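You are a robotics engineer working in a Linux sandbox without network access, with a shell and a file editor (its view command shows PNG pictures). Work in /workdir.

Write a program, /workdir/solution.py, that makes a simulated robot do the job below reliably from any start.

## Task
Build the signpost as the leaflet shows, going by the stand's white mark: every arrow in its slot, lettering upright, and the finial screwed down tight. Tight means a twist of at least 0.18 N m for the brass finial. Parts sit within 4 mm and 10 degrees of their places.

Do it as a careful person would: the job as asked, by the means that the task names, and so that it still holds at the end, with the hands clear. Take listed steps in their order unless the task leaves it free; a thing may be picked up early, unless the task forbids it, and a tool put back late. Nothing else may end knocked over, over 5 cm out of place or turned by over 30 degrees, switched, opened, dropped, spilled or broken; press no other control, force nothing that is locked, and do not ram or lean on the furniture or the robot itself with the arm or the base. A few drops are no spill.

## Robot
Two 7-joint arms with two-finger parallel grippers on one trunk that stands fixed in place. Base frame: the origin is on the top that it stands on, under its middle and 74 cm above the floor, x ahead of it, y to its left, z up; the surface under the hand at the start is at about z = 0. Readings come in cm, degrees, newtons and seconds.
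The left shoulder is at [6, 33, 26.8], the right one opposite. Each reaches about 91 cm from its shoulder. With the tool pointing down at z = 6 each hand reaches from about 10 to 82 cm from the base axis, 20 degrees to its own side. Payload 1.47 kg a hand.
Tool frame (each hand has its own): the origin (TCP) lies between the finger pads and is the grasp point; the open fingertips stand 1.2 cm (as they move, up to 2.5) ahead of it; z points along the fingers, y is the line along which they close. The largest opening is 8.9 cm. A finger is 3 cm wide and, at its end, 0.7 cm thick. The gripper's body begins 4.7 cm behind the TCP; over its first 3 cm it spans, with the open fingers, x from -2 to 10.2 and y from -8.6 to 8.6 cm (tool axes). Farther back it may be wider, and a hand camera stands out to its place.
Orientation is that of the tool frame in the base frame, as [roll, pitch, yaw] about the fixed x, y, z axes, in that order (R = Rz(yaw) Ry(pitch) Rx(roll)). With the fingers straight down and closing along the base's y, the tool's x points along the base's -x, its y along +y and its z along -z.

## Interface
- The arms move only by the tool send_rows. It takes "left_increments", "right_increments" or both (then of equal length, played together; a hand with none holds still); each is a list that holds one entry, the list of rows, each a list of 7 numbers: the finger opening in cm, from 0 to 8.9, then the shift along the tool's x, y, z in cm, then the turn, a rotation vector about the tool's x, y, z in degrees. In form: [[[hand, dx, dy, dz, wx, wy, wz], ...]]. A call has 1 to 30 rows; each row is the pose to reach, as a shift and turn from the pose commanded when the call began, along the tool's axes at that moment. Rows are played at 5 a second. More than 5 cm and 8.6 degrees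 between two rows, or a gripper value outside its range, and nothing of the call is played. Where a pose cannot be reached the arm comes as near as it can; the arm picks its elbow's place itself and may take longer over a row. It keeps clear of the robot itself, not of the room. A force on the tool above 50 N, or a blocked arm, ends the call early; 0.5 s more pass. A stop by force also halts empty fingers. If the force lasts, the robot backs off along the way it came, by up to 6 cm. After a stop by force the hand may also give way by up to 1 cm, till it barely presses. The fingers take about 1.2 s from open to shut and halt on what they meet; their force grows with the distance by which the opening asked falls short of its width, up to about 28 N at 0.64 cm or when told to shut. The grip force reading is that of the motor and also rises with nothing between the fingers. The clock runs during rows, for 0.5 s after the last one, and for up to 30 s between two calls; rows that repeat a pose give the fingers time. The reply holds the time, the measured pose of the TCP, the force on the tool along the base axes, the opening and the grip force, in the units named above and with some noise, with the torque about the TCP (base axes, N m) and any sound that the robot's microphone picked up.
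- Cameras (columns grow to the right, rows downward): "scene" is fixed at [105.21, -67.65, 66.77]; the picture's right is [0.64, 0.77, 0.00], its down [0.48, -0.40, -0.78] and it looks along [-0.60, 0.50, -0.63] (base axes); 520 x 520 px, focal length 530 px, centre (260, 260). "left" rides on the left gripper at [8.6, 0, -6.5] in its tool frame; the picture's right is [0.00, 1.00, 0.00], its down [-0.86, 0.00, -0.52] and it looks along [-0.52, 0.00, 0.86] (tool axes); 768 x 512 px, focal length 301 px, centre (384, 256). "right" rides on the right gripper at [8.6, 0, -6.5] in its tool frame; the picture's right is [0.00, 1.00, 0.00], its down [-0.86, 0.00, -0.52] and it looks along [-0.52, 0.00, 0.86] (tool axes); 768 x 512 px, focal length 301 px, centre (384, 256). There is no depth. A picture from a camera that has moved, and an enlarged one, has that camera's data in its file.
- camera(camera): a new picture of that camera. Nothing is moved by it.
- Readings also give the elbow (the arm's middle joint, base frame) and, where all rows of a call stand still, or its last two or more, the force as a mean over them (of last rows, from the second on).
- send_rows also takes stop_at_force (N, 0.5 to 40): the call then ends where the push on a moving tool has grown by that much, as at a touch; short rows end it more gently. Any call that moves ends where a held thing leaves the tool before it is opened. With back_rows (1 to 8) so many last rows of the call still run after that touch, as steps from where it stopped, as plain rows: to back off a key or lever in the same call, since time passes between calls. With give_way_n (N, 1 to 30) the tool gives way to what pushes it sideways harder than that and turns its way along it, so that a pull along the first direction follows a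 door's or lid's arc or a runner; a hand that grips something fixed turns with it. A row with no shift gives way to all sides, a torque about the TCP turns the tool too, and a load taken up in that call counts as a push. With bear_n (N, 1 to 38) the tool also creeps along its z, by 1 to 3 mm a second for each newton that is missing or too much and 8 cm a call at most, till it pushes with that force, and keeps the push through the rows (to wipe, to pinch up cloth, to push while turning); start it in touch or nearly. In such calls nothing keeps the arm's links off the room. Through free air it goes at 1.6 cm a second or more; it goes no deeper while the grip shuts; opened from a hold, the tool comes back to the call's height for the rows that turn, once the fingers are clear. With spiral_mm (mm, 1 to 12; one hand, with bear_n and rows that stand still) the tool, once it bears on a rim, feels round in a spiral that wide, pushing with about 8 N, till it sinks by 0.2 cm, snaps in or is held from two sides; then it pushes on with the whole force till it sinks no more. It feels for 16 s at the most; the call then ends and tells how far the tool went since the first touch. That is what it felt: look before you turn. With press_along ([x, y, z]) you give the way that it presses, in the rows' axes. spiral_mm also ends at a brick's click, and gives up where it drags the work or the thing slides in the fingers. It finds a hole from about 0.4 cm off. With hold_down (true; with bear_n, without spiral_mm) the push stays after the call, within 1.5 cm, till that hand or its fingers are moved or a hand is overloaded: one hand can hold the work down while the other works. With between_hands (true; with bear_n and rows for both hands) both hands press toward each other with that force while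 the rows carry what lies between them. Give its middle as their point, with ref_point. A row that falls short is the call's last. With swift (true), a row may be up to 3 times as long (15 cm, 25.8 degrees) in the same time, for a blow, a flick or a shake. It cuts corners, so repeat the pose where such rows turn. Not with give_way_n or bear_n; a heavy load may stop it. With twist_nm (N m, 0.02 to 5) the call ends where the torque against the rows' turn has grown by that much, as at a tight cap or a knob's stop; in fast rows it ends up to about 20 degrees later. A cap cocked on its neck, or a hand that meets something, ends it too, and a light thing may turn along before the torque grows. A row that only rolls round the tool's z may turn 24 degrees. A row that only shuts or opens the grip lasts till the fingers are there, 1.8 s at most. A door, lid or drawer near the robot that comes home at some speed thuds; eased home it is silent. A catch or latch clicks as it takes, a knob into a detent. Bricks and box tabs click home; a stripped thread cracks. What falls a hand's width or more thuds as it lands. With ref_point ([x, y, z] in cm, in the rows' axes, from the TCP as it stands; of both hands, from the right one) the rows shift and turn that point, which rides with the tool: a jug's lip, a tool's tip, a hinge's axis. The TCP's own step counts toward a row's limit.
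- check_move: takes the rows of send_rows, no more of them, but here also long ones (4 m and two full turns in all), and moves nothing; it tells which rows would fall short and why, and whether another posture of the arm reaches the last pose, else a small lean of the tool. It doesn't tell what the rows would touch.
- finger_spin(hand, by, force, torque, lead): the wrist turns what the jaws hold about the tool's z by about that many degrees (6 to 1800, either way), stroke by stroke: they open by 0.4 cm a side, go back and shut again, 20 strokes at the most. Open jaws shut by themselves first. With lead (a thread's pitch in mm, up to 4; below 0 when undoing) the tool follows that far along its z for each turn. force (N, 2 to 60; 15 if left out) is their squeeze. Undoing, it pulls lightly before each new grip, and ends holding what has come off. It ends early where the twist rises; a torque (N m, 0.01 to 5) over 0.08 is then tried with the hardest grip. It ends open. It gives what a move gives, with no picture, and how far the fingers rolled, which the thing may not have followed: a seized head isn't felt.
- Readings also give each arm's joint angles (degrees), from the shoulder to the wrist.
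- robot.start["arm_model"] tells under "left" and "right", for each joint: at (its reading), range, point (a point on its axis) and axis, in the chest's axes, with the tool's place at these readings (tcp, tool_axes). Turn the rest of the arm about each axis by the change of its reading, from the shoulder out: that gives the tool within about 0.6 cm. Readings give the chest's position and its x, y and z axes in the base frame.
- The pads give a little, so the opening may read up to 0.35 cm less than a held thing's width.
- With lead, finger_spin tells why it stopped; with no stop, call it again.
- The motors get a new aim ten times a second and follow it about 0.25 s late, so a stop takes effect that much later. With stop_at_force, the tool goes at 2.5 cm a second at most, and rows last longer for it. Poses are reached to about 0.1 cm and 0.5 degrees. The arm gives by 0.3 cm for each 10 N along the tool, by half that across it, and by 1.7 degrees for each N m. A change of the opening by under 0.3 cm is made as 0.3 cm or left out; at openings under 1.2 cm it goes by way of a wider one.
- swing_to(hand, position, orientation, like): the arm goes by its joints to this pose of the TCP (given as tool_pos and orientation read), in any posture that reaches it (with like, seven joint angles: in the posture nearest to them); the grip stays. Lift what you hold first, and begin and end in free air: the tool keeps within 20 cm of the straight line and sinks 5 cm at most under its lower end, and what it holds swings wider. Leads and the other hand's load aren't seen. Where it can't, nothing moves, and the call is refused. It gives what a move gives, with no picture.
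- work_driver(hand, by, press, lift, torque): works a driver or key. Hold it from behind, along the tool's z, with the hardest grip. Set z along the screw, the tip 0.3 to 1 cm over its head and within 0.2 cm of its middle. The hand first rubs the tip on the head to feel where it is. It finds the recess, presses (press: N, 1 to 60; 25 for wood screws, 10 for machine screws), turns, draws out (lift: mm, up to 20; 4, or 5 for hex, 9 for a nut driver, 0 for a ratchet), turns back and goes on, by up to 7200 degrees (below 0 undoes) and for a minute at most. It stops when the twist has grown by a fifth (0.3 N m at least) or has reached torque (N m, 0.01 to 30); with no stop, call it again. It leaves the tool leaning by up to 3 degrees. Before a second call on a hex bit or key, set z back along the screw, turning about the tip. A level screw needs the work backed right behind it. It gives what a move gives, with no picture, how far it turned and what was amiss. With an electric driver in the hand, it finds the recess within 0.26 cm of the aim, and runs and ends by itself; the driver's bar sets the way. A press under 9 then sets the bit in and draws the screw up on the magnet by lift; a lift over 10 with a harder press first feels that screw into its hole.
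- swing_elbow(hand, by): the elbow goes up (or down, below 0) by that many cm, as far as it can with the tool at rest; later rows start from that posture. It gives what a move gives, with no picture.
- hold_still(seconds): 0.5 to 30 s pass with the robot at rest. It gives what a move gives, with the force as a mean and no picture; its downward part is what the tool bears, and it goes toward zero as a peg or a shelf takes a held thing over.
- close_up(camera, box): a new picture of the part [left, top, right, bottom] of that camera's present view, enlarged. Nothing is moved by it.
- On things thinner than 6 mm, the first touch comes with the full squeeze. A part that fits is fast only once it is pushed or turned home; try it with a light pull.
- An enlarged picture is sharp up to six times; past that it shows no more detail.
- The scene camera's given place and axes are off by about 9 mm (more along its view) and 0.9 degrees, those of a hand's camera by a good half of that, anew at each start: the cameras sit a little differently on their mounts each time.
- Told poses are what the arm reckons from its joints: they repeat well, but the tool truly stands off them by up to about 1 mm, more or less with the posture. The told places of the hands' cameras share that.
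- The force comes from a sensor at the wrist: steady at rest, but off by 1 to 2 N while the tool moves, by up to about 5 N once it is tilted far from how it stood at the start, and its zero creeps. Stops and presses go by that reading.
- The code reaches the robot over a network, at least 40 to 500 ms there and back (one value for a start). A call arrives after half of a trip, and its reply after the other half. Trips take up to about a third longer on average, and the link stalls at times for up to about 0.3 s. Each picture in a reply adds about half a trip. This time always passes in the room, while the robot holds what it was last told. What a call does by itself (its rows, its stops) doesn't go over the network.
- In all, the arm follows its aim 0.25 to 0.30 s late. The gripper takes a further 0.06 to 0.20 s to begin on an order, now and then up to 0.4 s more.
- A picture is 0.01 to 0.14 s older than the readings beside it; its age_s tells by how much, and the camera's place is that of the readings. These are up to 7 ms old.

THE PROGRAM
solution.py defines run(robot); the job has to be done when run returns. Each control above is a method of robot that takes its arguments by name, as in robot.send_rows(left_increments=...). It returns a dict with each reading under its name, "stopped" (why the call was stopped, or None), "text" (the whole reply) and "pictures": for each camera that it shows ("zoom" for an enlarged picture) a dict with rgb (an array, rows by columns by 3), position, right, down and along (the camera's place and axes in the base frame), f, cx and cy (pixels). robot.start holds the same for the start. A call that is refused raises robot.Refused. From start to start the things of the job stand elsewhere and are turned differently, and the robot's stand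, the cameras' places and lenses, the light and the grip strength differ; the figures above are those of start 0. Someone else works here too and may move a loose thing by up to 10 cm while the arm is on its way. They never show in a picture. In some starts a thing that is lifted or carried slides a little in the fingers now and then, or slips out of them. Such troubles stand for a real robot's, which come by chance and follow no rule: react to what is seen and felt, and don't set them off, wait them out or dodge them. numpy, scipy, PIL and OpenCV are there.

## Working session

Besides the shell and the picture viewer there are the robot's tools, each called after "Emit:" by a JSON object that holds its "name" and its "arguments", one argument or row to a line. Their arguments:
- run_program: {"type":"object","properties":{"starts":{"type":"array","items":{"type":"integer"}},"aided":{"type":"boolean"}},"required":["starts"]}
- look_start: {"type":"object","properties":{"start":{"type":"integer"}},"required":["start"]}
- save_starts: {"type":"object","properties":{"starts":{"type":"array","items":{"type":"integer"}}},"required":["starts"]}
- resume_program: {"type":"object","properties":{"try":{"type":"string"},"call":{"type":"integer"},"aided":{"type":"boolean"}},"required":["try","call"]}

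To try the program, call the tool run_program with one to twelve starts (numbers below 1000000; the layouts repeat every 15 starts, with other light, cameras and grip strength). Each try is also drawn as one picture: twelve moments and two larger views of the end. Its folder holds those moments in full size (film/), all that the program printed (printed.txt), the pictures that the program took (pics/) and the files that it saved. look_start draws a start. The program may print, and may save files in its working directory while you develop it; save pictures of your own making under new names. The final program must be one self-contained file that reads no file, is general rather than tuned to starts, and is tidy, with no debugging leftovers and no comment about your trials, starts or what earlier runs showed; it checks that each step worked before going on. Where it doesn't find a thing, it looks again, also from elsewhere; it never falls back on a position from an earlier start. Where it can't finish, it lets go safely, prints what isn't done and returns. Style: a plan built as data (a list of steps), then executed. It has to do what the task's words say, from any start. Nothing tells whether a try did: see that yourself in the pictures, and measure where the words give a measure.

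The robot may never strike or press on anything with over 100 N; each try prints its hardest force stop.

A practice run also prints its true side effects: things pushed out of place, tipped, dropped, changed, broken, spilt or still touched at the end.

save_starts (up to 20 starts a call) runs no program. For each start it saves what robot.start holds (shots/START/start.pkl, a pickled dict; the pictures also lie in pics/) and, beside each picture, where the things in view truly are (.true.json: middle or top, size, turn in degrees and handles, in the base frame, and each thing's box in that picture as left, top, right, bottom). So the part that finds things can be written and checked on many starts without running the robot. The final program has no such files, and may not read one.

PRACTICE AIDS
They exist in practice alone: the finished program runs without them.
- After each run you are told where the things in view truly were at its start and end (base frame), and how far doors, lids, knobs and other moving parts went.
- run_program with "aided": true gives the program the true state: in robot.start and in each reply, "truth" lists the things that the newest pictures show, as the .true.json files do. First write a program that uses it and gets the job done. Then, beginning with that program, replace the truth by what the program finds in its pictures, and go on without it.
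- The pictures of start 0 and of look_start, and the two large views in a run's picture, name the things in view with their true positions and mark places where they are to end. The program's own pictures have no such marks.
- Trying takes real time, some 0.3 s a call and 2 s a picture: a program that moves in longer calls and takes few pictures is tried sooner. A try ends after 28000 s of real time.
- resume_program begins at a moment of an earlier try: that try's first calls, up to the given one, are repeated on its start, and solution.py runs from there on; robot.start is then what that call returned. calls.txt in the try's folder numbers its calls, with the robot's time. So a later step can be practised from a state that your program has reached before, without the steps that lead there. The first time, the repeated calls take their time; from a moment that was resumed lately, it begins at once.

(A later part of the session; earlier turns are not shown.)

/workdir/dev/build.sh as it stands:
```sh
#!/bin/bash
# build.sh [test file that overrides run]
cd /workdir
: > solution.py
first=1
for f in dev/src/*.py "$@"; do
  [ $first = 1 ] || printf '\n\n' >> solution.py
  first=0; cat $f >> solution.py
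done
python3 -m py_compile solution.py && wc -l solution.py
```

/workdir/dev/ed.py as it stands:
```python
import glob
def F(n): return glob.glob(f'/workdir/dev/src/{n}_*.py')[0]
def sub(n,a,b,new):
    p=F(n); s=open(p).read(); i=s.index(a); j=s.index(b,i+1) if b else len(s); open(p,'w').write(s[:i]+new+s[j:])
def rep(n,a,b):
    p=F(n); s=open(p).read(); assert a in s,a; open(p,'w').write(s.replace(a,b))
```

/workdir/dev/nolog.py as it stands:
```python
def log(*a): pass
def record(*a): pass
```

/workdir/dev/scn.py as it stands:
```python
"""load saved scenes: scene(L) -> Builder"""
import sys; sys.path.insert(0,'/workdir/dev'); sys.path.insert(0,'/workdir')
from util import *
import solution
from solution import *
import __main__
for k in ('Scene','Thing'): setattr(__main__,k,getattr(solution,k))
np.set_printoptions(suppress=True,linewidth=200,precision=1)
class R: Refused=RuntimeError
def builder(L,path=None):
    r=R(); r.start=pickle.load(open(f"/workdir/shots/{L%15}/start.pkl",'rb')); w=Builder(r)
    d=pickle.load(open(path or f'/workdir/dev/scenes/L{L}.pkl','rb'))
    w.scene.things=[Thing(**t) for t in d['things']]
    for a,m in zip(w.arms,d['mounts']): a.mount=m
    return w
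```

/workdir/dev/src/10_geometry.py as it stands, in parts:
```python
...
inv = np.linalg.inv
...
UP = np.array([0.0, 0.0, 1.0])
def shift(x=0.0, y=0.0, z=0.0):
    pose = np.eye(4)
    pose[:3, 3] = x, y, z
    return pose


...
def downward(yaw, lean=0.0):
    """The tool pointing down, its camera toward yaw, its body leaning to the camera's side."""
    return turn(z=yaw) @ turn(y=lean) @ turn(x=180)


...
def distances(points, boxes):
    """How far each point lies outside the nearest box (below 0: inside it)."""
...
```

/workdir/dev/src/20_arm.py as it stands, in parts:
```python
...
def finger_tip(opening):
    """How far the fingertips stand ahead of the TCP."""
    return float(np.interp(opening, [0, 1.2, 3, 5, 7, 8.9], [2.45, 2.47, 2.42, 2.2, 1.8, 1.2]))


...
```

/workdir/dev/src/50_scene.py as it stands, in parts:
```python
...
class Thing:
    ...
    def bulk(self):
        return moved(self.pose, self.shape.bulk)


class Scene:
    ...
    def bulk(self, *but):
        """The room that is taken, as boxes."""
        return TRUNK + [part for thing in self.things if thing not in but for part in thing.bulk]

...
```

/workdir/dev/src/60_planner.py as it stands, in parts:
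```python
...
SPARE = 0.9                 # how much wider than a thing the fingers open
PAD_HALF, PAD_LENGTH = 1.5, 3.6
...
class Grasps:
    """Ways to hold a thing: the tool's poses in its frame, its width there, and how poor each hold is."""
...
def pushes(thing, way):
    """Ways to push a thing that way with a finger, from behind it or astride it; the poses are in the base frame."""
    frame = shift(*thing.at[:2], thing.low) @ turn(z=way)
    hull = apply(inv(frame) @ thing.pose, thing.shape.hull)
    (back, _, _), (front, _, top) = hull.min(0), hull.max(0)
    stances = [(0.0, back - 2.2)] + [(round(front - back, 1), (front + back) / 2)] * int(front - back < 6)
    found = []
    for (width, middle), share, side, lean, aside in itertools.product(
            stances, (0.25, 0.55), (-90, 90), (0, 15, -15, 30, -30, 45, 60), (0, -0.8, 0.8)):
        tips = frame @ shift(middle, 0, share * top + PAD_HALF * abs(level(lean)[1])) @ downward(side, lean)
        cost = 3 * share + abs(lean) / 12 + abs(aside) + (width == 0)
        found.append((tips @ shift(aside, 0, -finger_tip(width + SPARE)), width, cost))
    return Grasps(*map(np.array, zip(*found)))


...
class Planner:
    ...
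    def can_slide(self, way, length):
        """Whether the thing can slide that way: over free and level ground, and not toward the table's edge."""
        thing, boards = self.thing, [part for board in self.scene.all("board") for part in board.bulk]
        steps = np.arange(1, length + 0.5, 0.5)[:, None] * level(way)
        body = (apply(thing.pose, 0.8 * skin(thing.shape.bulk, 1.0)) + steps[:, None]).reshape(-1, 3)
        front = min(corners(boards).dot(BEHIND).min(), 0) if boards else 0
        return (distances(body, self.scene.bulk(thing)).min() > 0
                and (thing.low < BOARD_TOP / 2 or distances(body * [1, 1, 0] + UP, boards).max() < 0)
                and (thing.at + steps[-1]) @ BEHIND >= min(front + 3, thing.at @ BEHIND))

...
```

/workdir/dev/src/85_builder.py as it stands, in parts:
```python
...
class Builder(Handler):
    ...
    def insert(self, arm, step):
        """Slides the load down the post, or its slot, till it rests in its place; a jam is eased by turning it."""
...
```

View /workdir/dev/a.png

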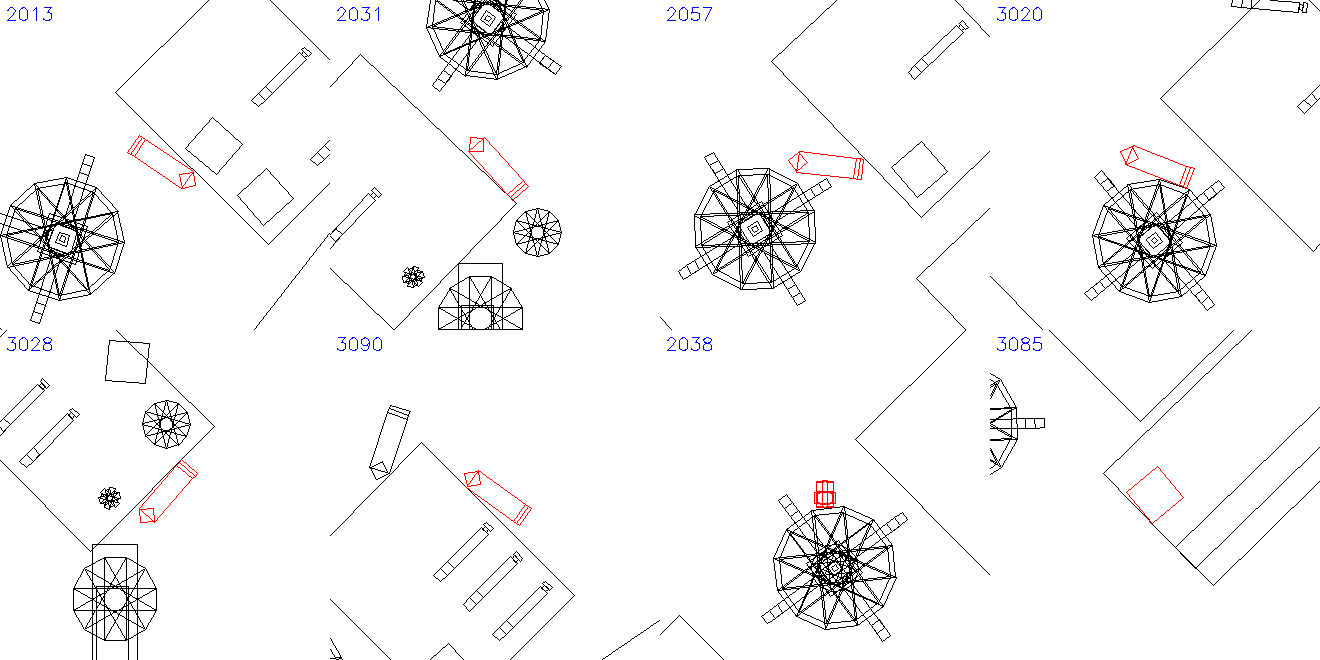

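```bash
cd /workdir; cat > /tmp/e.py <<'EOF'
import sys; sys.path.insert(0,'/workdir/dev')
from ed import *
sub(60,'    for (width, middle), share, side, lean, aside in itertools.product(','    return Grasps(*map(np.array, zip(*found)))','''    for (width, middle), share, side, lean, aside in itertools.product(
            stances, (0.25, 0.55, 0.78), (-90, 90), (0, 12, -12, 25, -30, 45, 60), (0, -0.8, 0.8, -1.6, 1.6)):
        corner = shift(np.clip(lean / 20, -PAD_HALF, PAD_HALF), 0, finger_tip(width + SPARE))
        tool = frame @ shift(middle, aside, share * top) @ downward(side, lean) @ inv(corner)
        if abs(aside) < 0.8 * width_across:
            found.append((tool, width, 3 * share + abs(lean) / 12 + 2 * abs(aside) + (width == 0)))
''')
rep(60,'(back, _, _), (front, _, top) = hull.min(0), hull.max(0)','(back, _, _), (front, flank, top) = hull.min(0), hull.max(0)')
rep(60,'if abs(aside) < 0.8 * width_across:','if abs(aside) < flank + 0.35:')
EOF
python3 /tmp/e.py; dev/build.sh dev/nolog.py; cd dev; export OMP_NUM_THREADS=1 OPENBLAS_NUM_THREADS=1; (python3 t_cover.py - 2013 2031 2038 2057 2077 3018 3020 3028 3049 3085 3090 1018 2026 2048 2056 > /tmp/d0.txt 2>&1 & python3 t_plan.py 2 5 > /tmp/d1.txt 2>&1; wait); cat /tmp/d0.txt /tmp/d1.txt | cut -c1-200
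```

```text
2417 solution.py
2013 L3 green arrow at 12.7 cm [ 53.6 -21.3   0.6] slant 90 stand 16  | r PUSH c25 9s | r c16 7s | r c3 0s
2031 L6 white arrow at 16.1 cm [19.2 -1.8  0.6] slant 90 stand 18  | r PUSH c73 1s | l PUSH c81 1s | r PUSH c65 1s | r PUSH c65 1s | r PUSH c67 1s ENDLESS
2038 L13 finial at 24.0 cm [ 55.7 -11.4   1.3] slant 84 stand 9  NO WAY 2s
2057 L2 purple arrow at 16.1 cm [ 51.  -22.6   0.6] slant 90 stand 12  NO WAY 0s
2077 L7 roof at 21.7 cm [ 9.  -4.8  0.7] slant 180 stand 35  NO WAY 4s
3018 L3 white arrow at 16.1 cm [ 42.2 -46.6   0.6] slant 90 stand 38  NO WAY 0s
3020 L5 white arrow at 16.1 cm [ 54.2 -14.4   0.6] slant 90 stand 9  | r PUSH c77 0s | r PUSH c75 0s NO WAY 0s
3028 L13 yellow arrow at 9.3 cm [13.  -6.2  0.6] slant 90 stand 34  | r PUSH c86 1s NO WAY 1s
3049 L4 finial at 24.0 cm [-0.3  7.   1.3] slant 84 stand 49  NO WAY 8s
3085 L10 block at 19.3 cm [ 34.5 -36.    1.7] slant 180 stand 26  NO WAY 1s
3090 L0 blue arrow at 9.3 cm [ 71.5 -39.9   0.6] slant 90 stand 35  | r PUSH c33 10s | r c22 7s | r c15 7s | r c5 0s
1018 L13 roof at 21.7 cm [39.6 -3.7  0.7] slant 180 stand 11  | r PUSH c27 4s | r c14 1s | r c5 0s
2026 L1 black arrow at 19.5 cm [ 53.4 -17.5   0.6] slant 90 stand 9  | r PUSH c77 8s | r PUSH c81 0s | r PUSH c34 8s | r c19 8s | r c14 8s ENDLESS
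2048 L8 roof at 21.7 cm [ 40.  -22.8   0.7] slant 180 stand 11  | r PUSH c78 2s | r PUSH c27 5s | r c13 1s | r c3 0s
2056 L1 block at 15.9 cm [ 36.3 -12.3   2.5] slant 90 stand 10  | r PUSH c18 4s | r c7 3s | r c1 0s
317 MB
## 2
white [ 54.9 -47.8   0.6] | r DRAG c22.7 lean-0 yaw43 8s to[ 60.4 -53.7   0.6]/90 | r c14.9 lean15 yaw-47 7s to[21.7 -4.2  6.5]/90 | r c2.2 lean38 yaw120 0s
finial [3.9 6.4 1.2] | r c26.2 lean13 yaw82 6s to[25.1 11.4  3. ]/84 | r c5.3 lean-54 yaw-0 5s to[25.1 11.4  3.4]/0 | r c0.0 lean-0 yaw0 1s
## 5
finial [6.5 6.  1.3] | r DRAG c23.7 lean-30 yaw-135 10s to[3.  9.5 1.3]/84 | r c11.7 lean8 yaw37 5s to[25.4  9.7  3.1]/84 | r c5.3 lean-54 yaw-0 5s to[25.4  9.7  3.4]/0 | r c0.0 lean-0 yaw0 1s
```

```bash
cd /workdir; cat > /tmp/e.py <<'EOF'
import sys; sys.path.insert(0,'/workdir/dev')
from ed import *
rep(60,"return (distances(body, self.scene.bulk(thing)).min() > 0\n","return (distances(body + 0.2 * UP, self.scene.bulk(thing)).min() > 0\n")
EOF
python3 /tmp/e.py; dev/build.sh dev/nolog.py; cd dev; export OMP_NUM_THREADS=1 OPENBLAS_NUM_THREADS=1; (timeout 570 python3 t_plan.py 0 1 3 4 6 7 > /tmp/d0.txt 2>&1 & timeout 570 python3 t_plan.py 8 9 10 11 12 13 14 > /tmp/d1.txt 2>&1; wait); cat /tmp/d0.txt /tmp/d1.txt | sed 's/lean[-0-9]* yaw[-0-9]* //g; s/to\[[^]]*\]//g' | cut -c1-130
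```

```text
2417 solution.py
## 0
collar [ 62.3 -22.4   3.7] | r c5.2 1s
purple [ 77.8 -26.5   0.6] | r c13.1 7s /90 | r c3.0 0s
finial [14.6 -1.7  3. ] | r c7.6 6s /0 | r c0.1 1s
## 1
## 3
purple [ 79.4 -31.9   0.6] | r c21.0 7s /90 | r c12.4 7s /90 | r c2.2 0s
finial [15.  -2.9  2.9] | r c7.2 5s /0 | r c0.0 1s
## 4
finial [1.3 7.7 1.2] | r c6.9 5s /0 | r c0.0 1s
## 6
yellow [ 8.9 12.4  2.9] | r c5.6 0s
red [16.1 19.9  3. ] | r c7.4 6s /0 | r c3.0 0s
orange [19.7 23.7  3. ] | r c6.2 7s /0 | r c1.7 0s
finial [5.2 8.4 3.4] | l c4.7 0s
## 7
white [ 54.2 -48.9   0.6] | r c17.0 7s /90 | r c5.1 0s
finial [15.1 -3.1  2.8] | r c7.4 5s /0 | r c0.0 1s
## 8
finial [15.9 -1.3  3.2] | r c5.5 6s /0 | r c0.0 1s
## 9
red [19.9 15.7  3. ] | r c7.1 6s /0 | r c2.7 0s
purple [ 75.3 -35.7   2.5] | r c5.3 0s
finial [11.5  3.9  3.3] | r c5.3 5s /0 | r c0.0 1s
## 10
pink arrow at 19.5 cm MISSING
roof [ 18.  -11.9   1.5] | l c4.2 0s
## 11
orange [24.9 20.3  3. ] | r c5.4 0s
purple [ 78.9 -30.4   0.6] | r c17.5 8s /90 | r c2.3 0s
finial [9.5 5.5 2.9] | r c11.8 5s /84 | r c5.3 5s /0 | r c0.0 1s
## 12
finial [15.3  0.4  3. ] | l c10.2 5s /0 | r c0.0 1s
## 13
yellow [10.5  6.9  3. ] | r c7.5 6s /0 | r c3.2 0s
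## 14
finial [10.4  2.9  3. ] | r c13.2 5s /84 | r c5.4 5s /0 | r c0.0 1s
```

```bash
cd /workdir; dev/build.sh dev/spy.py dev/t_build.py
```

```text
2467 solution.py
```

Emit:
{"name": "run_program", "arguments": {
  "starts": [112,114,116,118,122,140]
}}

```text
start 112: the program ran to its end; ended at 2203 s after 990 calls; force stops 0; side effects: none; picture: runs/034_start112/film.png
truly, at the start (base frame, cm): signpost stand middle [42.9, -13.8, 11.6], turned -87.0 degrees; post collar middle [62.4, -21.0, 3.7], turned 134.0 degrees; slotted block middle [55.9, -27.2, 3.4], turned 138.0 degrees; slotted block middle [38.7, 7.9, 3.4], turned 49.0 degrees; slotted block middle [49.4, -33.4, 3.4], turned 131.0 degrees; slotted block middle [27.5, -1.2, 3.4], turned 48.0 degrees; arrow sign middle [68.0, -32.2, 3.0], turned 134.0 degrees; arrow sign middle [11.8, 6.4, 3.0], turned 46.0 degrees; arrow sign middle [60.5, -39.4, 3.0], turned 134.0 degrees; arrow sign middle [29.2, 16.3, 3.0], turned 157.0 degrees; arrow sign middle [71.8, -28.6, 3.0], turned 134.0 degrees; arrow sign middle [54.2, -48.8, 0.6], turned -50.0 degrees; arrow sign middle [20.1, 8.3, 3.0], turned 135.0 degrees; arrow sign middle [64.2, -35.8, 3.0], turned 134.0 degrees; post roof middle [16.3, -14.9, 0.7], turned -10.0 degrees; leaflet middle [34.1, -56.3, 13.3], turned 126.0 degrees
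truly, at the end (base frame, cm): signpost stand middle [42.8, -13.8, 11.6], turned -87.0 degrees; post collar middle [42.8, -13.8, 5.4], turned -87.0 degrees; slotted block middle [42.8, -13.8, 9.1], turned -177.0 degrees; slotted block middle [42.9, -13.8, 19.3], turned -87.0 degrees; slotted block middle [42.8, -13.8, 15.9], turned -177.0 degrees; slotted block middle [42.8, -13.8, 12.5], turned 3.0 degrees; arrow sign middle [43.2, -20.1, 9.2], turned -87.0 degrees; arrow sign middle [42.5, -7.5, 9.2], turned 93.0 degrees; arrow sign middle [36.5, -14.1, 9.2], turned -177.0 degrees; arrow sign middle [49.2, -13.5, 12.6], turned 3.0 degrees; arrow sign middle [42.4, -7.5, 12.6], turned 93.0 degrees; arrow sign middle [43.1, -20.1, 16.0], turned -87.0 degrees; arrow sign middle [36.5, -14.1, 16.0], turned -177.0 degrees; arrow sign middle [42.5, -7.5, 19.4], turned 93.0 degrees; arrow sign middle [43.1, -20.1, 19.4], turned -87.0 degrees; post roof middle [42.9, -13.8, 21.7], turned 18.0 degrees
collar at 5.4 cm: the right arm was stopped: stopped in row 8 (right hand): the held thing left the tool; the commanded pose is now the measured one
block at 9.1 cm: the right arm was stopped: stopped in row 5 (right hand): the held thing left the tool; the commanded pose is now the measured one
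roof at 21.7 cm: the left arm can't get over [ 16. -15.   2.]
roof at 21.7 cm: the left arm can't get over [ 16. -15.   2.]
finial at 24.0 cm: the left arm was stopped: stopped in row 6 (left hand): the held thing left the tool; the commanded pose is now the measured one
finial at 24.0 cm: the right arm was stopped: stopped in row 9 (right hand): the held thing left the tool; the commanded pose is now the measured one
finial at 24.0 cm: the right arm was stopped: stopped in row 6 (right hand): the held thing left the tool; the commanded pose is now the measured one
the finial bears a twist of 0.23 N m

start 114: the program ran to its end; ended at 1842 s after 749 calls; force stops 0; side effects: none; picture: runs/034_start114/film.png
truly, at the start (base frame, cm): signpost stand middle [44.2, -10.0, 11.6], turned -139.0 degrees; post collar middle [63.5, -25.1, 3.7], turned -96.0 degrees; slotted block middle [55.9, -27.6, 3.4], turned 139.0 degrees; slotted block middle [37.0, 7.4, 3.4], turned 37.0 degrees; slotted block middle [51.2, -34.3, 3.4], turned 130.0 degrees; slotted block middle [29.3, 2.9, 3.4], turned 117.0 degrees; arrow sign middle [19.9, 15.8, 3.0], turned 120.0 degrees; arrow sign middle [68.1, -32.3, 3.0], turned 135.0 degrees; arrow sign middle [60.7, -39.6, 3.0], turned 135.0 degrees; arrow sign middle [24.8, 19.2, 3.0], turned -55.0 degrees; arrow sign middle [75.4, -35.7, 2.5], turned -35.0 degrees; arrow sign middle [57.1, -43.3, 3.0], turned 135.0 degrees; arrow sign middle [20.1, 8.3, 3.0], turned 135.0 degrees; arrow sign middle [64.4, -35.9, 3.0], turned 135.0 degrees; post roof middle [22.5, -8.2, 2.4], turned -12.0 degrees; block board middle [23.3, 5.0, 0.9], turned 135.0 degrees
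truly, at the end (base frame, cm): signpost stand middle [44.2, -10.0, 11.6], turned -139.0 degrees; post collar middle [44.2, -10.0, 5.4], turned 131.0 degrees; slotted block middle [44.2, -9.9, 15.9], turned 41.0 degrees; slotted block middle [44.2, -10.0, 9.1], turned -139.0 degrees; slotted block middle [44.2, -10.0, 19.3], turned 41.0 degrees; slotted block middle [44.2, -10.0, 12.5], turned -49.0 degrees; arrow sign middle [39.4, -14.1, 9.2], turned -139.0 degrees; arrow sign middle [49.0, -5.8, 9.2], turned 41.0 degrees; arrow sign middle [40.1, -5.2, 9.2], turned 131.0 degrees; arrow sign middle [48.4, -14.7, 12.6], turned -49.0 degrees; arrow sign middle [49.0, -5.8, 12.6], turned 41.0 degrees; arrow sign middle [39.4, -14.1, 16.0], turned -139.0 degrees; arrow sign middle [40.0, -5.1, 16.0], turned 131.0 degrees; arrow sign middle [49.0, -5.8, 19.4], turned 41.0 degrees; arrow sign middle [39.4, -14.1, 19.4], turned -139.0 degrees; post roof middle [44.2, -9.9, 21.7], turned 118.0 degrees
blue arrow at 9.3 cm: the blue arrow can't be put in its place as it is held
blue arrow at 9.3 cm: the blue arrow can't be put in its place as it is held
the finial bears a twist of 0.30 N m

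start 116: the program ran to its end; ended at 994 s after 447 calls; force stops 0; side effects: none; picture: runs/034_start116/film.png
truly, at the start (base frame, cm): signpost stand middle [44.6, -11.0, 11.6], turned 130.0 degrees; post collar middle [67.1, -26.7, 3.7], turned 56.0 degrees; slotted block middle [55.1, -27.3, 3.4], turned 139.0 degrees; slotted block middle [34.6, 6.4, 3.4], turned 130.0 degrees; slotted block middle [48.7, -33.7, 3.4], turned 132.0 degrees; arrow sign middle [67.2, -32.1, 3.0], turned 135.0 degrees; arrow sign middle [16.4, 4.6, 3.0], turned 135.0 degrees; arrow sign middle [59.9, -39.4, 3.0], turned 135.0 degrees; arrow sign middle [24.8, 20.3, 3.0], turned 130.0 degrees; arrow sign middle [78.9, -30.3, 0.6], turned -90.0 degrees; arrow sign middle [55.0, -41.4, 3.0], turned 134.0 degrees; arrow sign middle [17.1, 10.2, 3.0], turned -37.0 degrees; arrow sign middle [63.6, -35.8, 3.0], turned 135.0 degrees; post roof middle [21.9, -6.4, 2.4], turned 135.0 degrees; brass finial middle [9.5, 5.6, 3.0], turned 49.0 degrees; leaflet middle [35.6, -54.1, 13.3], turned 134.0 degrees
truly, at the end (base frame, cm): signpost stand middle [44.6, -11.1, 11.6], turned 130.0 degrees; post collar middle [44.6, -11.1, 5.4], turned -139.0 degrees; slotted block middle [44.6, -11.1, 9.1], turned 131.0 degrees; slotted block middle [34.6, 6.4, 3.4], turned 130.0 degrees; slotted block middle [48.7, -33.7, 3.4], turned 132.0 degrees; slotted block middle [28.3, 0.0, 3.4], turned 141.0 degrees; arrow sign middle [24.8, 6.1, 3.0], turned -149.0 degrees; arrow sign middle [62.1, -22.3, 3.0], turned -150.0 degrees; arrow sign middle [49.4, -6.9, 9.2], turned 41.0 degrees; arrow sign middle [59.9, -39.4, 3.0], turned 135.0 degrees; arrow sign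 middle [24.8, 20.3, 3.0], turned 130.0 degrees; arrow sign middle [78.9, -30.3, 0.6], turned -90.0 degrees; arrow sign middle [55.0, -41.4, 3.0], turned 134.0 degrees; arrow sign middle [17.1, 10.2, 3.0], turned -37.0 degrees; arrow sign middle [63.6, -35.8, 3.0], turned 135.0 degrees; post roof middle [21.9, -6.4, 2.4], turned 135.0 degrees
block at 9.1 cm: the right arm was stopped: stopped in row 12 (right hand): the held thing left the tool; the commanded pose is now the measured one
blue arrow at 9.3 cm: the stand is not where it was
blue arrow at 9.3 cm: the stand is not where it was
blue arrow at 9.3 cm: the stand is not where it was
blue arrow at 9.3 cm: the stand is not where it was
blue arrow at 9.3 cm: the stand is not where it was
blue arrow at 9.3 cm: the stand is not where it was
blue arrow at 9.3 cm: the stand is not where it was
blue arrow at 9.3 cm: the blue arrow can't be put in its place as it is held
NOT DONE blue arrow at 9.3 cm

start 118: the program ran to its end; ended at 1617 s after 666 calls; force stops 0; side effects: none; picture: runs/034_start118/film.png
truly, at the start (base frame, cm): signpost stand middle [46.6, -12.6, 11.6], turned -54.0 degrees; post collar middle [62.2, -21.2, 3.7], turned 135.0 degrees; slotted block middle [59.1, -27.6, 3.4], turned -83.0 degrees; slotted block middle [37.0, 7.6, 3.4], turned 100.0 degrees; slotted block middle [49.5, -33.9, 3.4], turned 132.0 degrees; slotted block middle [29.7, -1.5, 3.4], turned -95.0 degrees; arrow sign middle [23.8, 12.0, 3.0], turned 135.0 degrees; arrow sign middle [68.1, -32.3, 3.0], turned 135.0 degrees; arrow sign middle [10.5, 6.9, 3.0], turned -145.0 degrees; arrow sign middle [60.7, -39.6, 3.0], turned 135.0 degrees; arrow sign middle [76.8, -33.8, 2.6], turned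 97.0 degrees; arrow sign middle [59.0, -47.2, 3.0], turned 103.0 degrees; arrow sign middle [20.1, 8.3, 3.0], turned 135.0 degrees; arrow sign middle [64.4, -35.9, 3.0], turned 135.0 degrees; post roof middle [21.9, -6.4, 2.4], turned 135.0 degrees; brass finial middle [12.7, 0.7, 3.4], turned 135.0 degrees
truly, at the end (base frame, cm): signpost stand middle [46.6, -12.7, 11.6], turned -54.0 degrees; post collar middle [46.7, -12.7, 5.4], turned 36.0 degrees; slotted block middle [46.7, -12.7, 9.1], turned -54.0 degrees; slotted block middle [46.6, -12.7, 19.3], turned -144.0 degrees; slotted block middle [46.6, -12.7, 15.9], turned -54.0 degrees; slotted block middle [46.7, -12.7, 12.5], turned -54.0 degrees; arrow sign middle [50.4, -17.8, 9.2], turned -54.0 degrees; arrow sign middle [43.0, -7.5, 9.2], turned 126.0 degrees; arrow sign middle [41.5, -16.4, 9.2], turned -144.0 degrees; arrow sign middle [51.8, -8.9, 12.6], turned 36.0 degrees; arrow sign middle [43.0, -7.5, 12.6], turned 126.0 degrees; arrow sign middle [50.3, -17.8, 16.0], turned -54.0 degrees; arrow sign middle [41.5, -16.4, 16.0], turned -144.0 degrees; arrow sign middle [42.9, -7.6, 19.4], turned 126.0 degrees; arrow sign middle [50.3, -17.9, 19.4], turned -54.0 degrees; post roof middle [46.6, -12.7, 21.7], turned 21.0 degrees
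the finial bears a twist of 0.32 N m

start 122: the program ran to its end; ended at 2220 s after 872 calls; force stops 0; side effects: none; picture: runs/034_start122/film.png
truly, at the start (base frame, cm): signpost stand middle [43.0, -13.9, 11.6], turned 32.0 degrees; post collar middle [65.1, -23.4, 3.7], turned -146.0 degrees; slotted block middle [56.9, -28.1, 3.4], turned 138.0 degrees; slotted block middle [42.6, 6.0, 2.6], turned 88.0 degrees; slotted block middle [50.4, -34.4, 3.4], turned 131.0 degrees; slotted block middle [28.3, 0.0, 3.4], turned 141.0 degrees; arrow sign middle [69.0, -33.1, 3.0], turned 134.0 degrees; arrow sign middle [16.4, 4.6, 3.0], turned 135.0 degrees; arrow sign middle [61.6, -40.3, 3.0], turned 134.0 degrees; arrow sign middle [32.2, 14.0, 3.0], turned 59.0 degrees; arrow sign middle [73.8, -27.6, 3.0], turned -50.0 degrees; arrow sign middle [54.9, -47.8, 0.6], turned -47.0 degrees; arrow sign middle [65.3, -36.7, 3.0], turned 134.0 degrees; post roof middle [15.1, -13.9, 0.7], turned 37.0 degrees; brass finial middle [4.1, 6.3, 1.3], turned 44.0 degrees; block board middle [23.3, 5.0, 0.9], turned 135.0 degrees
truly, at the end (base frame, cm): signpost stand middle [43.0, -14.1, 11.6], turned 30.0 degrees; post collar middle [43.0, -14.1, 5.4], turned 30.0 degrees; slotted block middle [43.0, -14.1, 12.5], turned -149.0 degrees; slotted block middle [43.0, -14.1, 9.1], turned -150.0 degrees; slotted block middle [43.0, -14.0, 19.3], turned -60.0 degrees; slotted block middle [43.0, -14.0, 15.9], turned -60.0 degrees; arrow sign middle [48.5, -10.9, 9.2], turned 30.0 degrees; arrow sign middle [37.5, -17.3, 9.2], turned -150.0 degrees; arrow sign middle [46.2, -19.5, 9.2], turned -60.0 degrees; arrow sign middle [39.8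, -8.6, 12.6], turned 121.0 degrees; arrow sign middle [37.6, -17.3, 12.6], turned -149.0 degrees; arrow sign middle [48.5, -10.9, 16.0], turned 30.0 degrees; arrow sign middle [46.2, -19.5, 16.0], turned -60.0 degrees; arrow sign middle [37.5, -17.2, 19.4], turned -150.0 degrees; arrow sign middle [48.5, -10.9, 19.4], turned 30.0 degrees; post roof middle [43.1, -14.1, 21.7], turned -75.0 degrees
green arrow at 12.7 cm: the right arm was stopped: stopped in row 15 (right hand): the held thing left the tool; the commanded pose is now the measured one
block at 19.3 cm: the right arm was stopped: stopped in row 10 (right hand): the held thing left the tool; the commanded pose is now the measured one
black arrow at 19.5 cm: the right arm was stopped: stopped (right hand): the held thing left the tool; the commanded pose is now the measured one
the finial bears a twist of 0.27 N m

start 140: the program ran to its end; ended at 1639 s after 747 calls; force stops 0; side effects: none; picture: runs/034_start140/film.png
truly, at the start (base frame, cm): signpost stand middle [44.9, -14.4, 11.6], turned -140.0 degrees; post collar middle [64.9, -23.2, 3.7], turned 42.0 degrees; slotted block middle [55.9, -27.6, 3.4], turned 139.0 degrees; slotted block middle [38.6, 8.5, 3.4], turned 46.0 degrees; slotted block middle [49.5, -33.9, 3.4], turned 132.0 degrees; slotted block middle [26.2, 0.8, 3.4], turned 149.0 degrees; arrow sign middle [24.2, 12.3, 3.0], turned 134.0 degrees; arrow sign middle [68.1, -32.3, 3.0], turned 135.0 degrees; arrow sign middle [16.7, 5.0, 3.0], turned 134.0 degrees; arrow sign middle [60.7, -39.6, 3.0], turned 135.0 degrees; arrow sign middle [74.3, -28.7, 3.0], turned 85.0 degrees; arrow sign middle [59.0, -47.3, 3.0], turned -53.0 degrees;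 arrow sign middle [16.8, 9.8, 3.0], turned 130.0 degrees; arrow sign middle [64.4, -35.9, 3.0], turned 135.0 degrees; post roof middle [22.1, -6.0, 2.4], turned 134.0 degrees; brass finial middle [6.6, 6.0, 1.3], turned 131.0 degrees
truly, at the end (base frame, cm): signpost stand middle [44.9, -14.4, 11.6], turned -140.0 degrees; post collar middle [44.9, -14.4, 5.4], turned 130.0 degrees; slotted block middle [44.9, -14.4, 9.1], turned 40.0 degrees; slotted block middle [44.8, -14.4, 15.9], turned 40.0 degrees; slotted block middle [44.9, -14.4, 12.5], turned 129.0 degrees; slotted block middle [44.8, -14.4, 19.3], turned -140.0 degrees; arrow sign middle [40.1, -18.5, 9.2], turned -140.0 degrees; arrow sign middle [49.8, -10.4, 9.2], turned 40.0 degrees; arrow sign middle [40.8, -9.6, 9.2], turned 130.0 degrees; arrow sign middle [48.9, -19.3, 12.6], turned -51.0 degrees; arrow sign middle [49.8, -10.4, 12.6], turned 39.0 degrees; arrow sign middle [40.0, -18.4, 16.0], turned -140.0 degrees; arrow sign middle [40.7, -9.5, 16.0], turned 130.0 degrees; arrow sign middle [49.7, -10.3, 19.4], turned 40.0 degrees; arrow sign middle [40.0, -18.5, 19.4], turned -140.0 degrees; post roof middle [44.9, -14.4, 21.7], turned 115.0 degrees
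finial at 24.0 cm: the fingers missed the finial
the finial bears a twist of 0.29 N m
```

```bash
cd /workdir; grep -v '^[0-9 ]' runs/034_start116/log.txt | cut -c1-170 | sed -n '14,75p'
```

```text
hold collar 2 0.87 109 [ 0.02 -0.08 -0.18 -0.3   0.1   0.27] loose 0.87 [ 0.02 -0.08 -0.18 -0.3   0.1   0.27]
socket 0.79 613 [ 0.01 -0.01  0.02  0.03 -0.04  0.02]
RIM [ 0.   -0.08 -0.23  0.23 -0.15  0.02] [ 0.1 -0.6  0.9]
hold collar 2 0.82 90 [ 0.01 -0.07 -0.16 -0.27  0.1   0.05] loose 0.82 [ 0.01 -0.07 -0.16 -0.27  0.1   0.05]
FELT [ 0.02  0.03  9.35 -0.57 -0.07  0.06] [ 0.1 -0.3  0.6]
SEATED [ 0.05 -0.01  0.01 -0.4  -0.05  0.12] [-0.1 -0.4  1.1] [ 0.04  0.   -0.02]
left collar 0.84 86 [ 0.01  0.02 -0.06  0.12 -0.66 -0.22]
accept 0.84 0.07 0.7
#### saved s1 after call 99
==== block at 9.1 cm [ 55.32 -27.25   3.39] 1.7323830057774643 ('right', False, False)
sight block 0.82 215 [-0.05 -0.14  0.05  0.05 -0.03 -0.03]
grip 4.99 5.0 19.7
TROUBLE block at 9.1 cm the right arm was stopped: stopped in row 12 (right hand): the held thing left the tool; the commanded pose is now the measured one
accept 0.28 0.34 3.1
#### saved v136 after call 136
SURVEY lacks {} mirages []
==== block at 9.1 cm [ 52.63 -24.52   3.42] 1.96421943232996 ('right', False, False)
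stand 0.66 131 [-0.13  0.02 -0.01  0.01 -0.02  0.4 ]
sight block 0.83 235 [-0.17  0.01  0.04 -0.06 -0.    0.06]
grip 4.99 5.0 19.9
hold block 1 0.83 68 [ 0.   -0.06 -0.06 -0.12  0.01  0.08] loose 0.83 [ 0.   -0.06 -0.06 -0.12  0.01  0.08]
hold block 1 0.9 68 [ 0.   -0.06 -0.06 -0.14  0.02  0.12] loose 0.9 [ 0.   -0.06 -0.06 -0.14  0.02  0.12]
stand 0.73 133 [ 0.1  -0.01  0.01 -0.01 -0.01 -0.03]
hold block 2 0.94 223 [-0.01 -0.06 -0.04 -0.16  0.01  0.23] loose 0.94 [-0.01 -0.06 -0.04 -0.16  0.01  0.23]
hold block 2 0.92 232 [-0.01 -0.07 -0.03 -0.17  0.03  0.2 ] loose 0.92 [-0.01 -0.07 -0.03 -0.17  0.03  0.2 ]
socket 0.77 484 [-0.01 -0.02  0.05  0.03  0.03 -0.04]
hold block 2 0.95 220 [-0.01 -0.06 -0.04 -0.17  0.02  0.24] loose 0.95 [-0.01 -0.06 -0.04 -0.17  0.02  0.24]
socket 0.78 607 [-0.03 -0.03  0.07  0.04  0.03 -0.08]
RIM [ 0.03  0.02 -0.26  0.04 -0.12  0.08] [ 0.3 -1.  -0.2]
hold block 2 0.92 203 [-0.01 -0.06 -0.04 -0.16 -0.01  0.22] loose 0.92 [-0.01 -0.06 -0.04 -0.16 -0.01  0.22]
FELT [ 0.12  0.    7.94  0.21 -0.12 -0.09] [ 2.  -2.9  1.5]
SEATED [ 0.09 -0.    0.51  0.07 -0.19 -0.11] [ 2.5 -2.8 -0.9] [-0.01 -0.07 -0.06]
hold block 2 0.89 193 [-0.01 -0.07 -0.03 -0.19 -0.01  0.14] loose 0.89 [-0.01 -0.07 -0.03 -0.19 -0.01  0.14]
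hold block 2 0.9 182 [-0.01 -0.07 -0.18 -0.35  0.05  0.04] loose 0.9 [-0.01 -0.07 -0.18 -0.35  0.05  0.04]
FELT [ 0.37 -0.08  0.    0.27  0.19  1.28] [5.8 2.7 4.3]
SEATED [ 0.3  -0.06  0.04  0.19  0.46  0.92] [ 0.7 -0.1  1.2] [ 0.02 -0.04 -0.07]
left block 0.88 168 [-0.1  -0.02  0.02  0.08 -0.28 -0.25]
accept 0.88 0.27 0.2
#### saved s2 after call 181
==== yellow arrow at 9.3 cm [16.49  4.89  2.98] 2.9380880894481773 ('right', False, False)
sight yellow arrow 0.9 216 [-0.14  0.07  0.02 -0.1   0.   -0.06]
grip 1.22 1.2 19.5
hold yellow arrow 1 0.78 76 [-0.02 -0.07 -0.01 -0.03 -0.03  0.22] loose 0.82 [-0.01 -0.07  0.02 -0.01 -1.49  0.34]
hold yellow arrow 1 0.7 75 [-0.02 -0.07 -0.    0.06 -0.03 -0.06] loose 0.82 [ 0.14 -0.08  0.09 -0.19 -5.13  0.13]
stand 0.83 127 [-0.09 -0.19  0.    0.   -0.   -0.11]
hold yellow arrow 1 0.85 60 [ 0.   -0.07  0.01 -0.03 -0.02 -0.03] loose 0.88 [ 0.04 -0.06  0.21  0.13 -3.33  0.12]
hold yellow arrow 1 0.86 63 [ 0.01 -0.07  0.01 -0.   -0.01 -0.04] loose 0.86 [ 0.01 -0.07  0.01 -0.   -0.01 -0.04]
socket 0.71 417 [-0.25 -0.02  0.03  0.01  0.    0.27]
hold yellow arrow 1 0.85 59 [-0.01 -0.07  0.01 -0.02 -0.02 -0.08] loose 0.91 [ 0.06 -0.06  0.17  0.04 -3.83  0.06]
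socket 0.74 532 [-0.25 -0.02  0.04  0.01  0.    0.24]
RIM [-0.   -0.01  0.5  -0.06 -0.05  0.14] [ 0.2 -0.2  0.5]
hold yellow arrow 1 0.82 56 [-0.02 -0.07 -0.03 -0.06  0.02  0.05] loose 0.85 [-0.01 -0.07 -0.1  -0.05  0.82  0.06]
FELT [ 0.01 -0.14 -0.23 -0.29  0.61 -1.81] [ 2.2 -1.3  0.9]
SEATED [ 0.05 -0.14 -0.3  -0.24  0.69 -1.91] [ 0.9 -1.5  0.8] [0.04 0.09 0.02]
STRAIGHT 0.05013179458207359 -1.080379881509917 [ 0.01  0.02 -0.03 -0.03 -0.2   0.07] [ 0.2 -2.   0.7]
left yellow arrow 0.92 75 [0.06 0.   0.09 0.26 0.45 0.01]
accept 0.92 0.11 1.1
#### saved s3 after call 215
==== blue arrow at 9.3 cm [ 67.62 -32.07   3.02] 1.7284156459329845 ('right', False, False)
sight blue arrow 0.88 241 [ 0.05  0.1  -0.   -0.05 -0.01 -0.16]
grip 1.22 1.2 20.0
hold blue arrow 1 0.72 62 [-0.01 -0.07 -0.03  0.01 -0.03  0.04] loose 0.76 [-0.09 -0.07  0.07  0.01 -1.34  0.15]
```

```bash
cd /workdir; grep -n 'held thing left' runs/034_start1*/log.txt | grep -v TROUBLE | cut -c1-215 | sed 's/runs.034_//; s/{[^}]*}//'
```

```text
start112/log.txt:75:68 send_rows right  -> [61.16, -22.07, 18.95] [-179.8, 37.4, -136.6] F [-0.3, -0.1, -0.1] T [0.01, -0.05, -0.02] o 0.0 
start112/log.txt:175:145 send_rows right  -> [57.05, -25.91, 12.85] [-179.7, 37.5, 48.1] F [0.4, -0.3, 0.2] T [0.05, 0.02, -0.04] o 2.28 
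start112/log.txt:1030:738 send_rows left  -> [15.71, -3.93, 13.91] [-180.0, 16.4, -48.1] F [0.7, -0.8, 0.7] T [0.08, 0.09, -0.01] o 0.0 1
start112/log.txt:1137:822 send_rows right  -> [25.5, 8.57, 19.52] [-179.9, 0.0, 30.0] F [-0.1, -0.2, 0.7] T [0.0, -0.03, 0.01] o 0.0 15.8 s
start112/log.txt:1213:882 send_rows right  -> [25.64, 8.81, 14.44] [-180.0, -0.1, -149.9] F [0.3, 0.0, 0.4] T [-0.03, 0.03, 0.02] o 0.0 19.4
start116/log.txt:135:110 send_rows right  -> [56.15, -26.22, 26.07] [179.8, 37.3, 48.5] F [0.2, -0.4, -0.1] T [0.04, 0.06, -0.06] o 1.76 
start122/log.txt:469:330 send_rows right  -> [61.73, -40.55, 29.89] [-179.9, -30.0, -46.0] F [0.3, -0.1, 0.0] T [0.04, 0.03, -0.02] o 0.0 21
start122/log.txt:802:570 send_rows right  -> [50.41, -34.46, 21.98] [179.9, 0.2, 130.8] F [0.2, 0.5, -0.4] T [-0.06, 0.01, -0.02] o 2.07 1.0
start122/log.txt:976:686 swing_to right  -> [60.49, -25.55, 30.2] [180.0, -14.5
```

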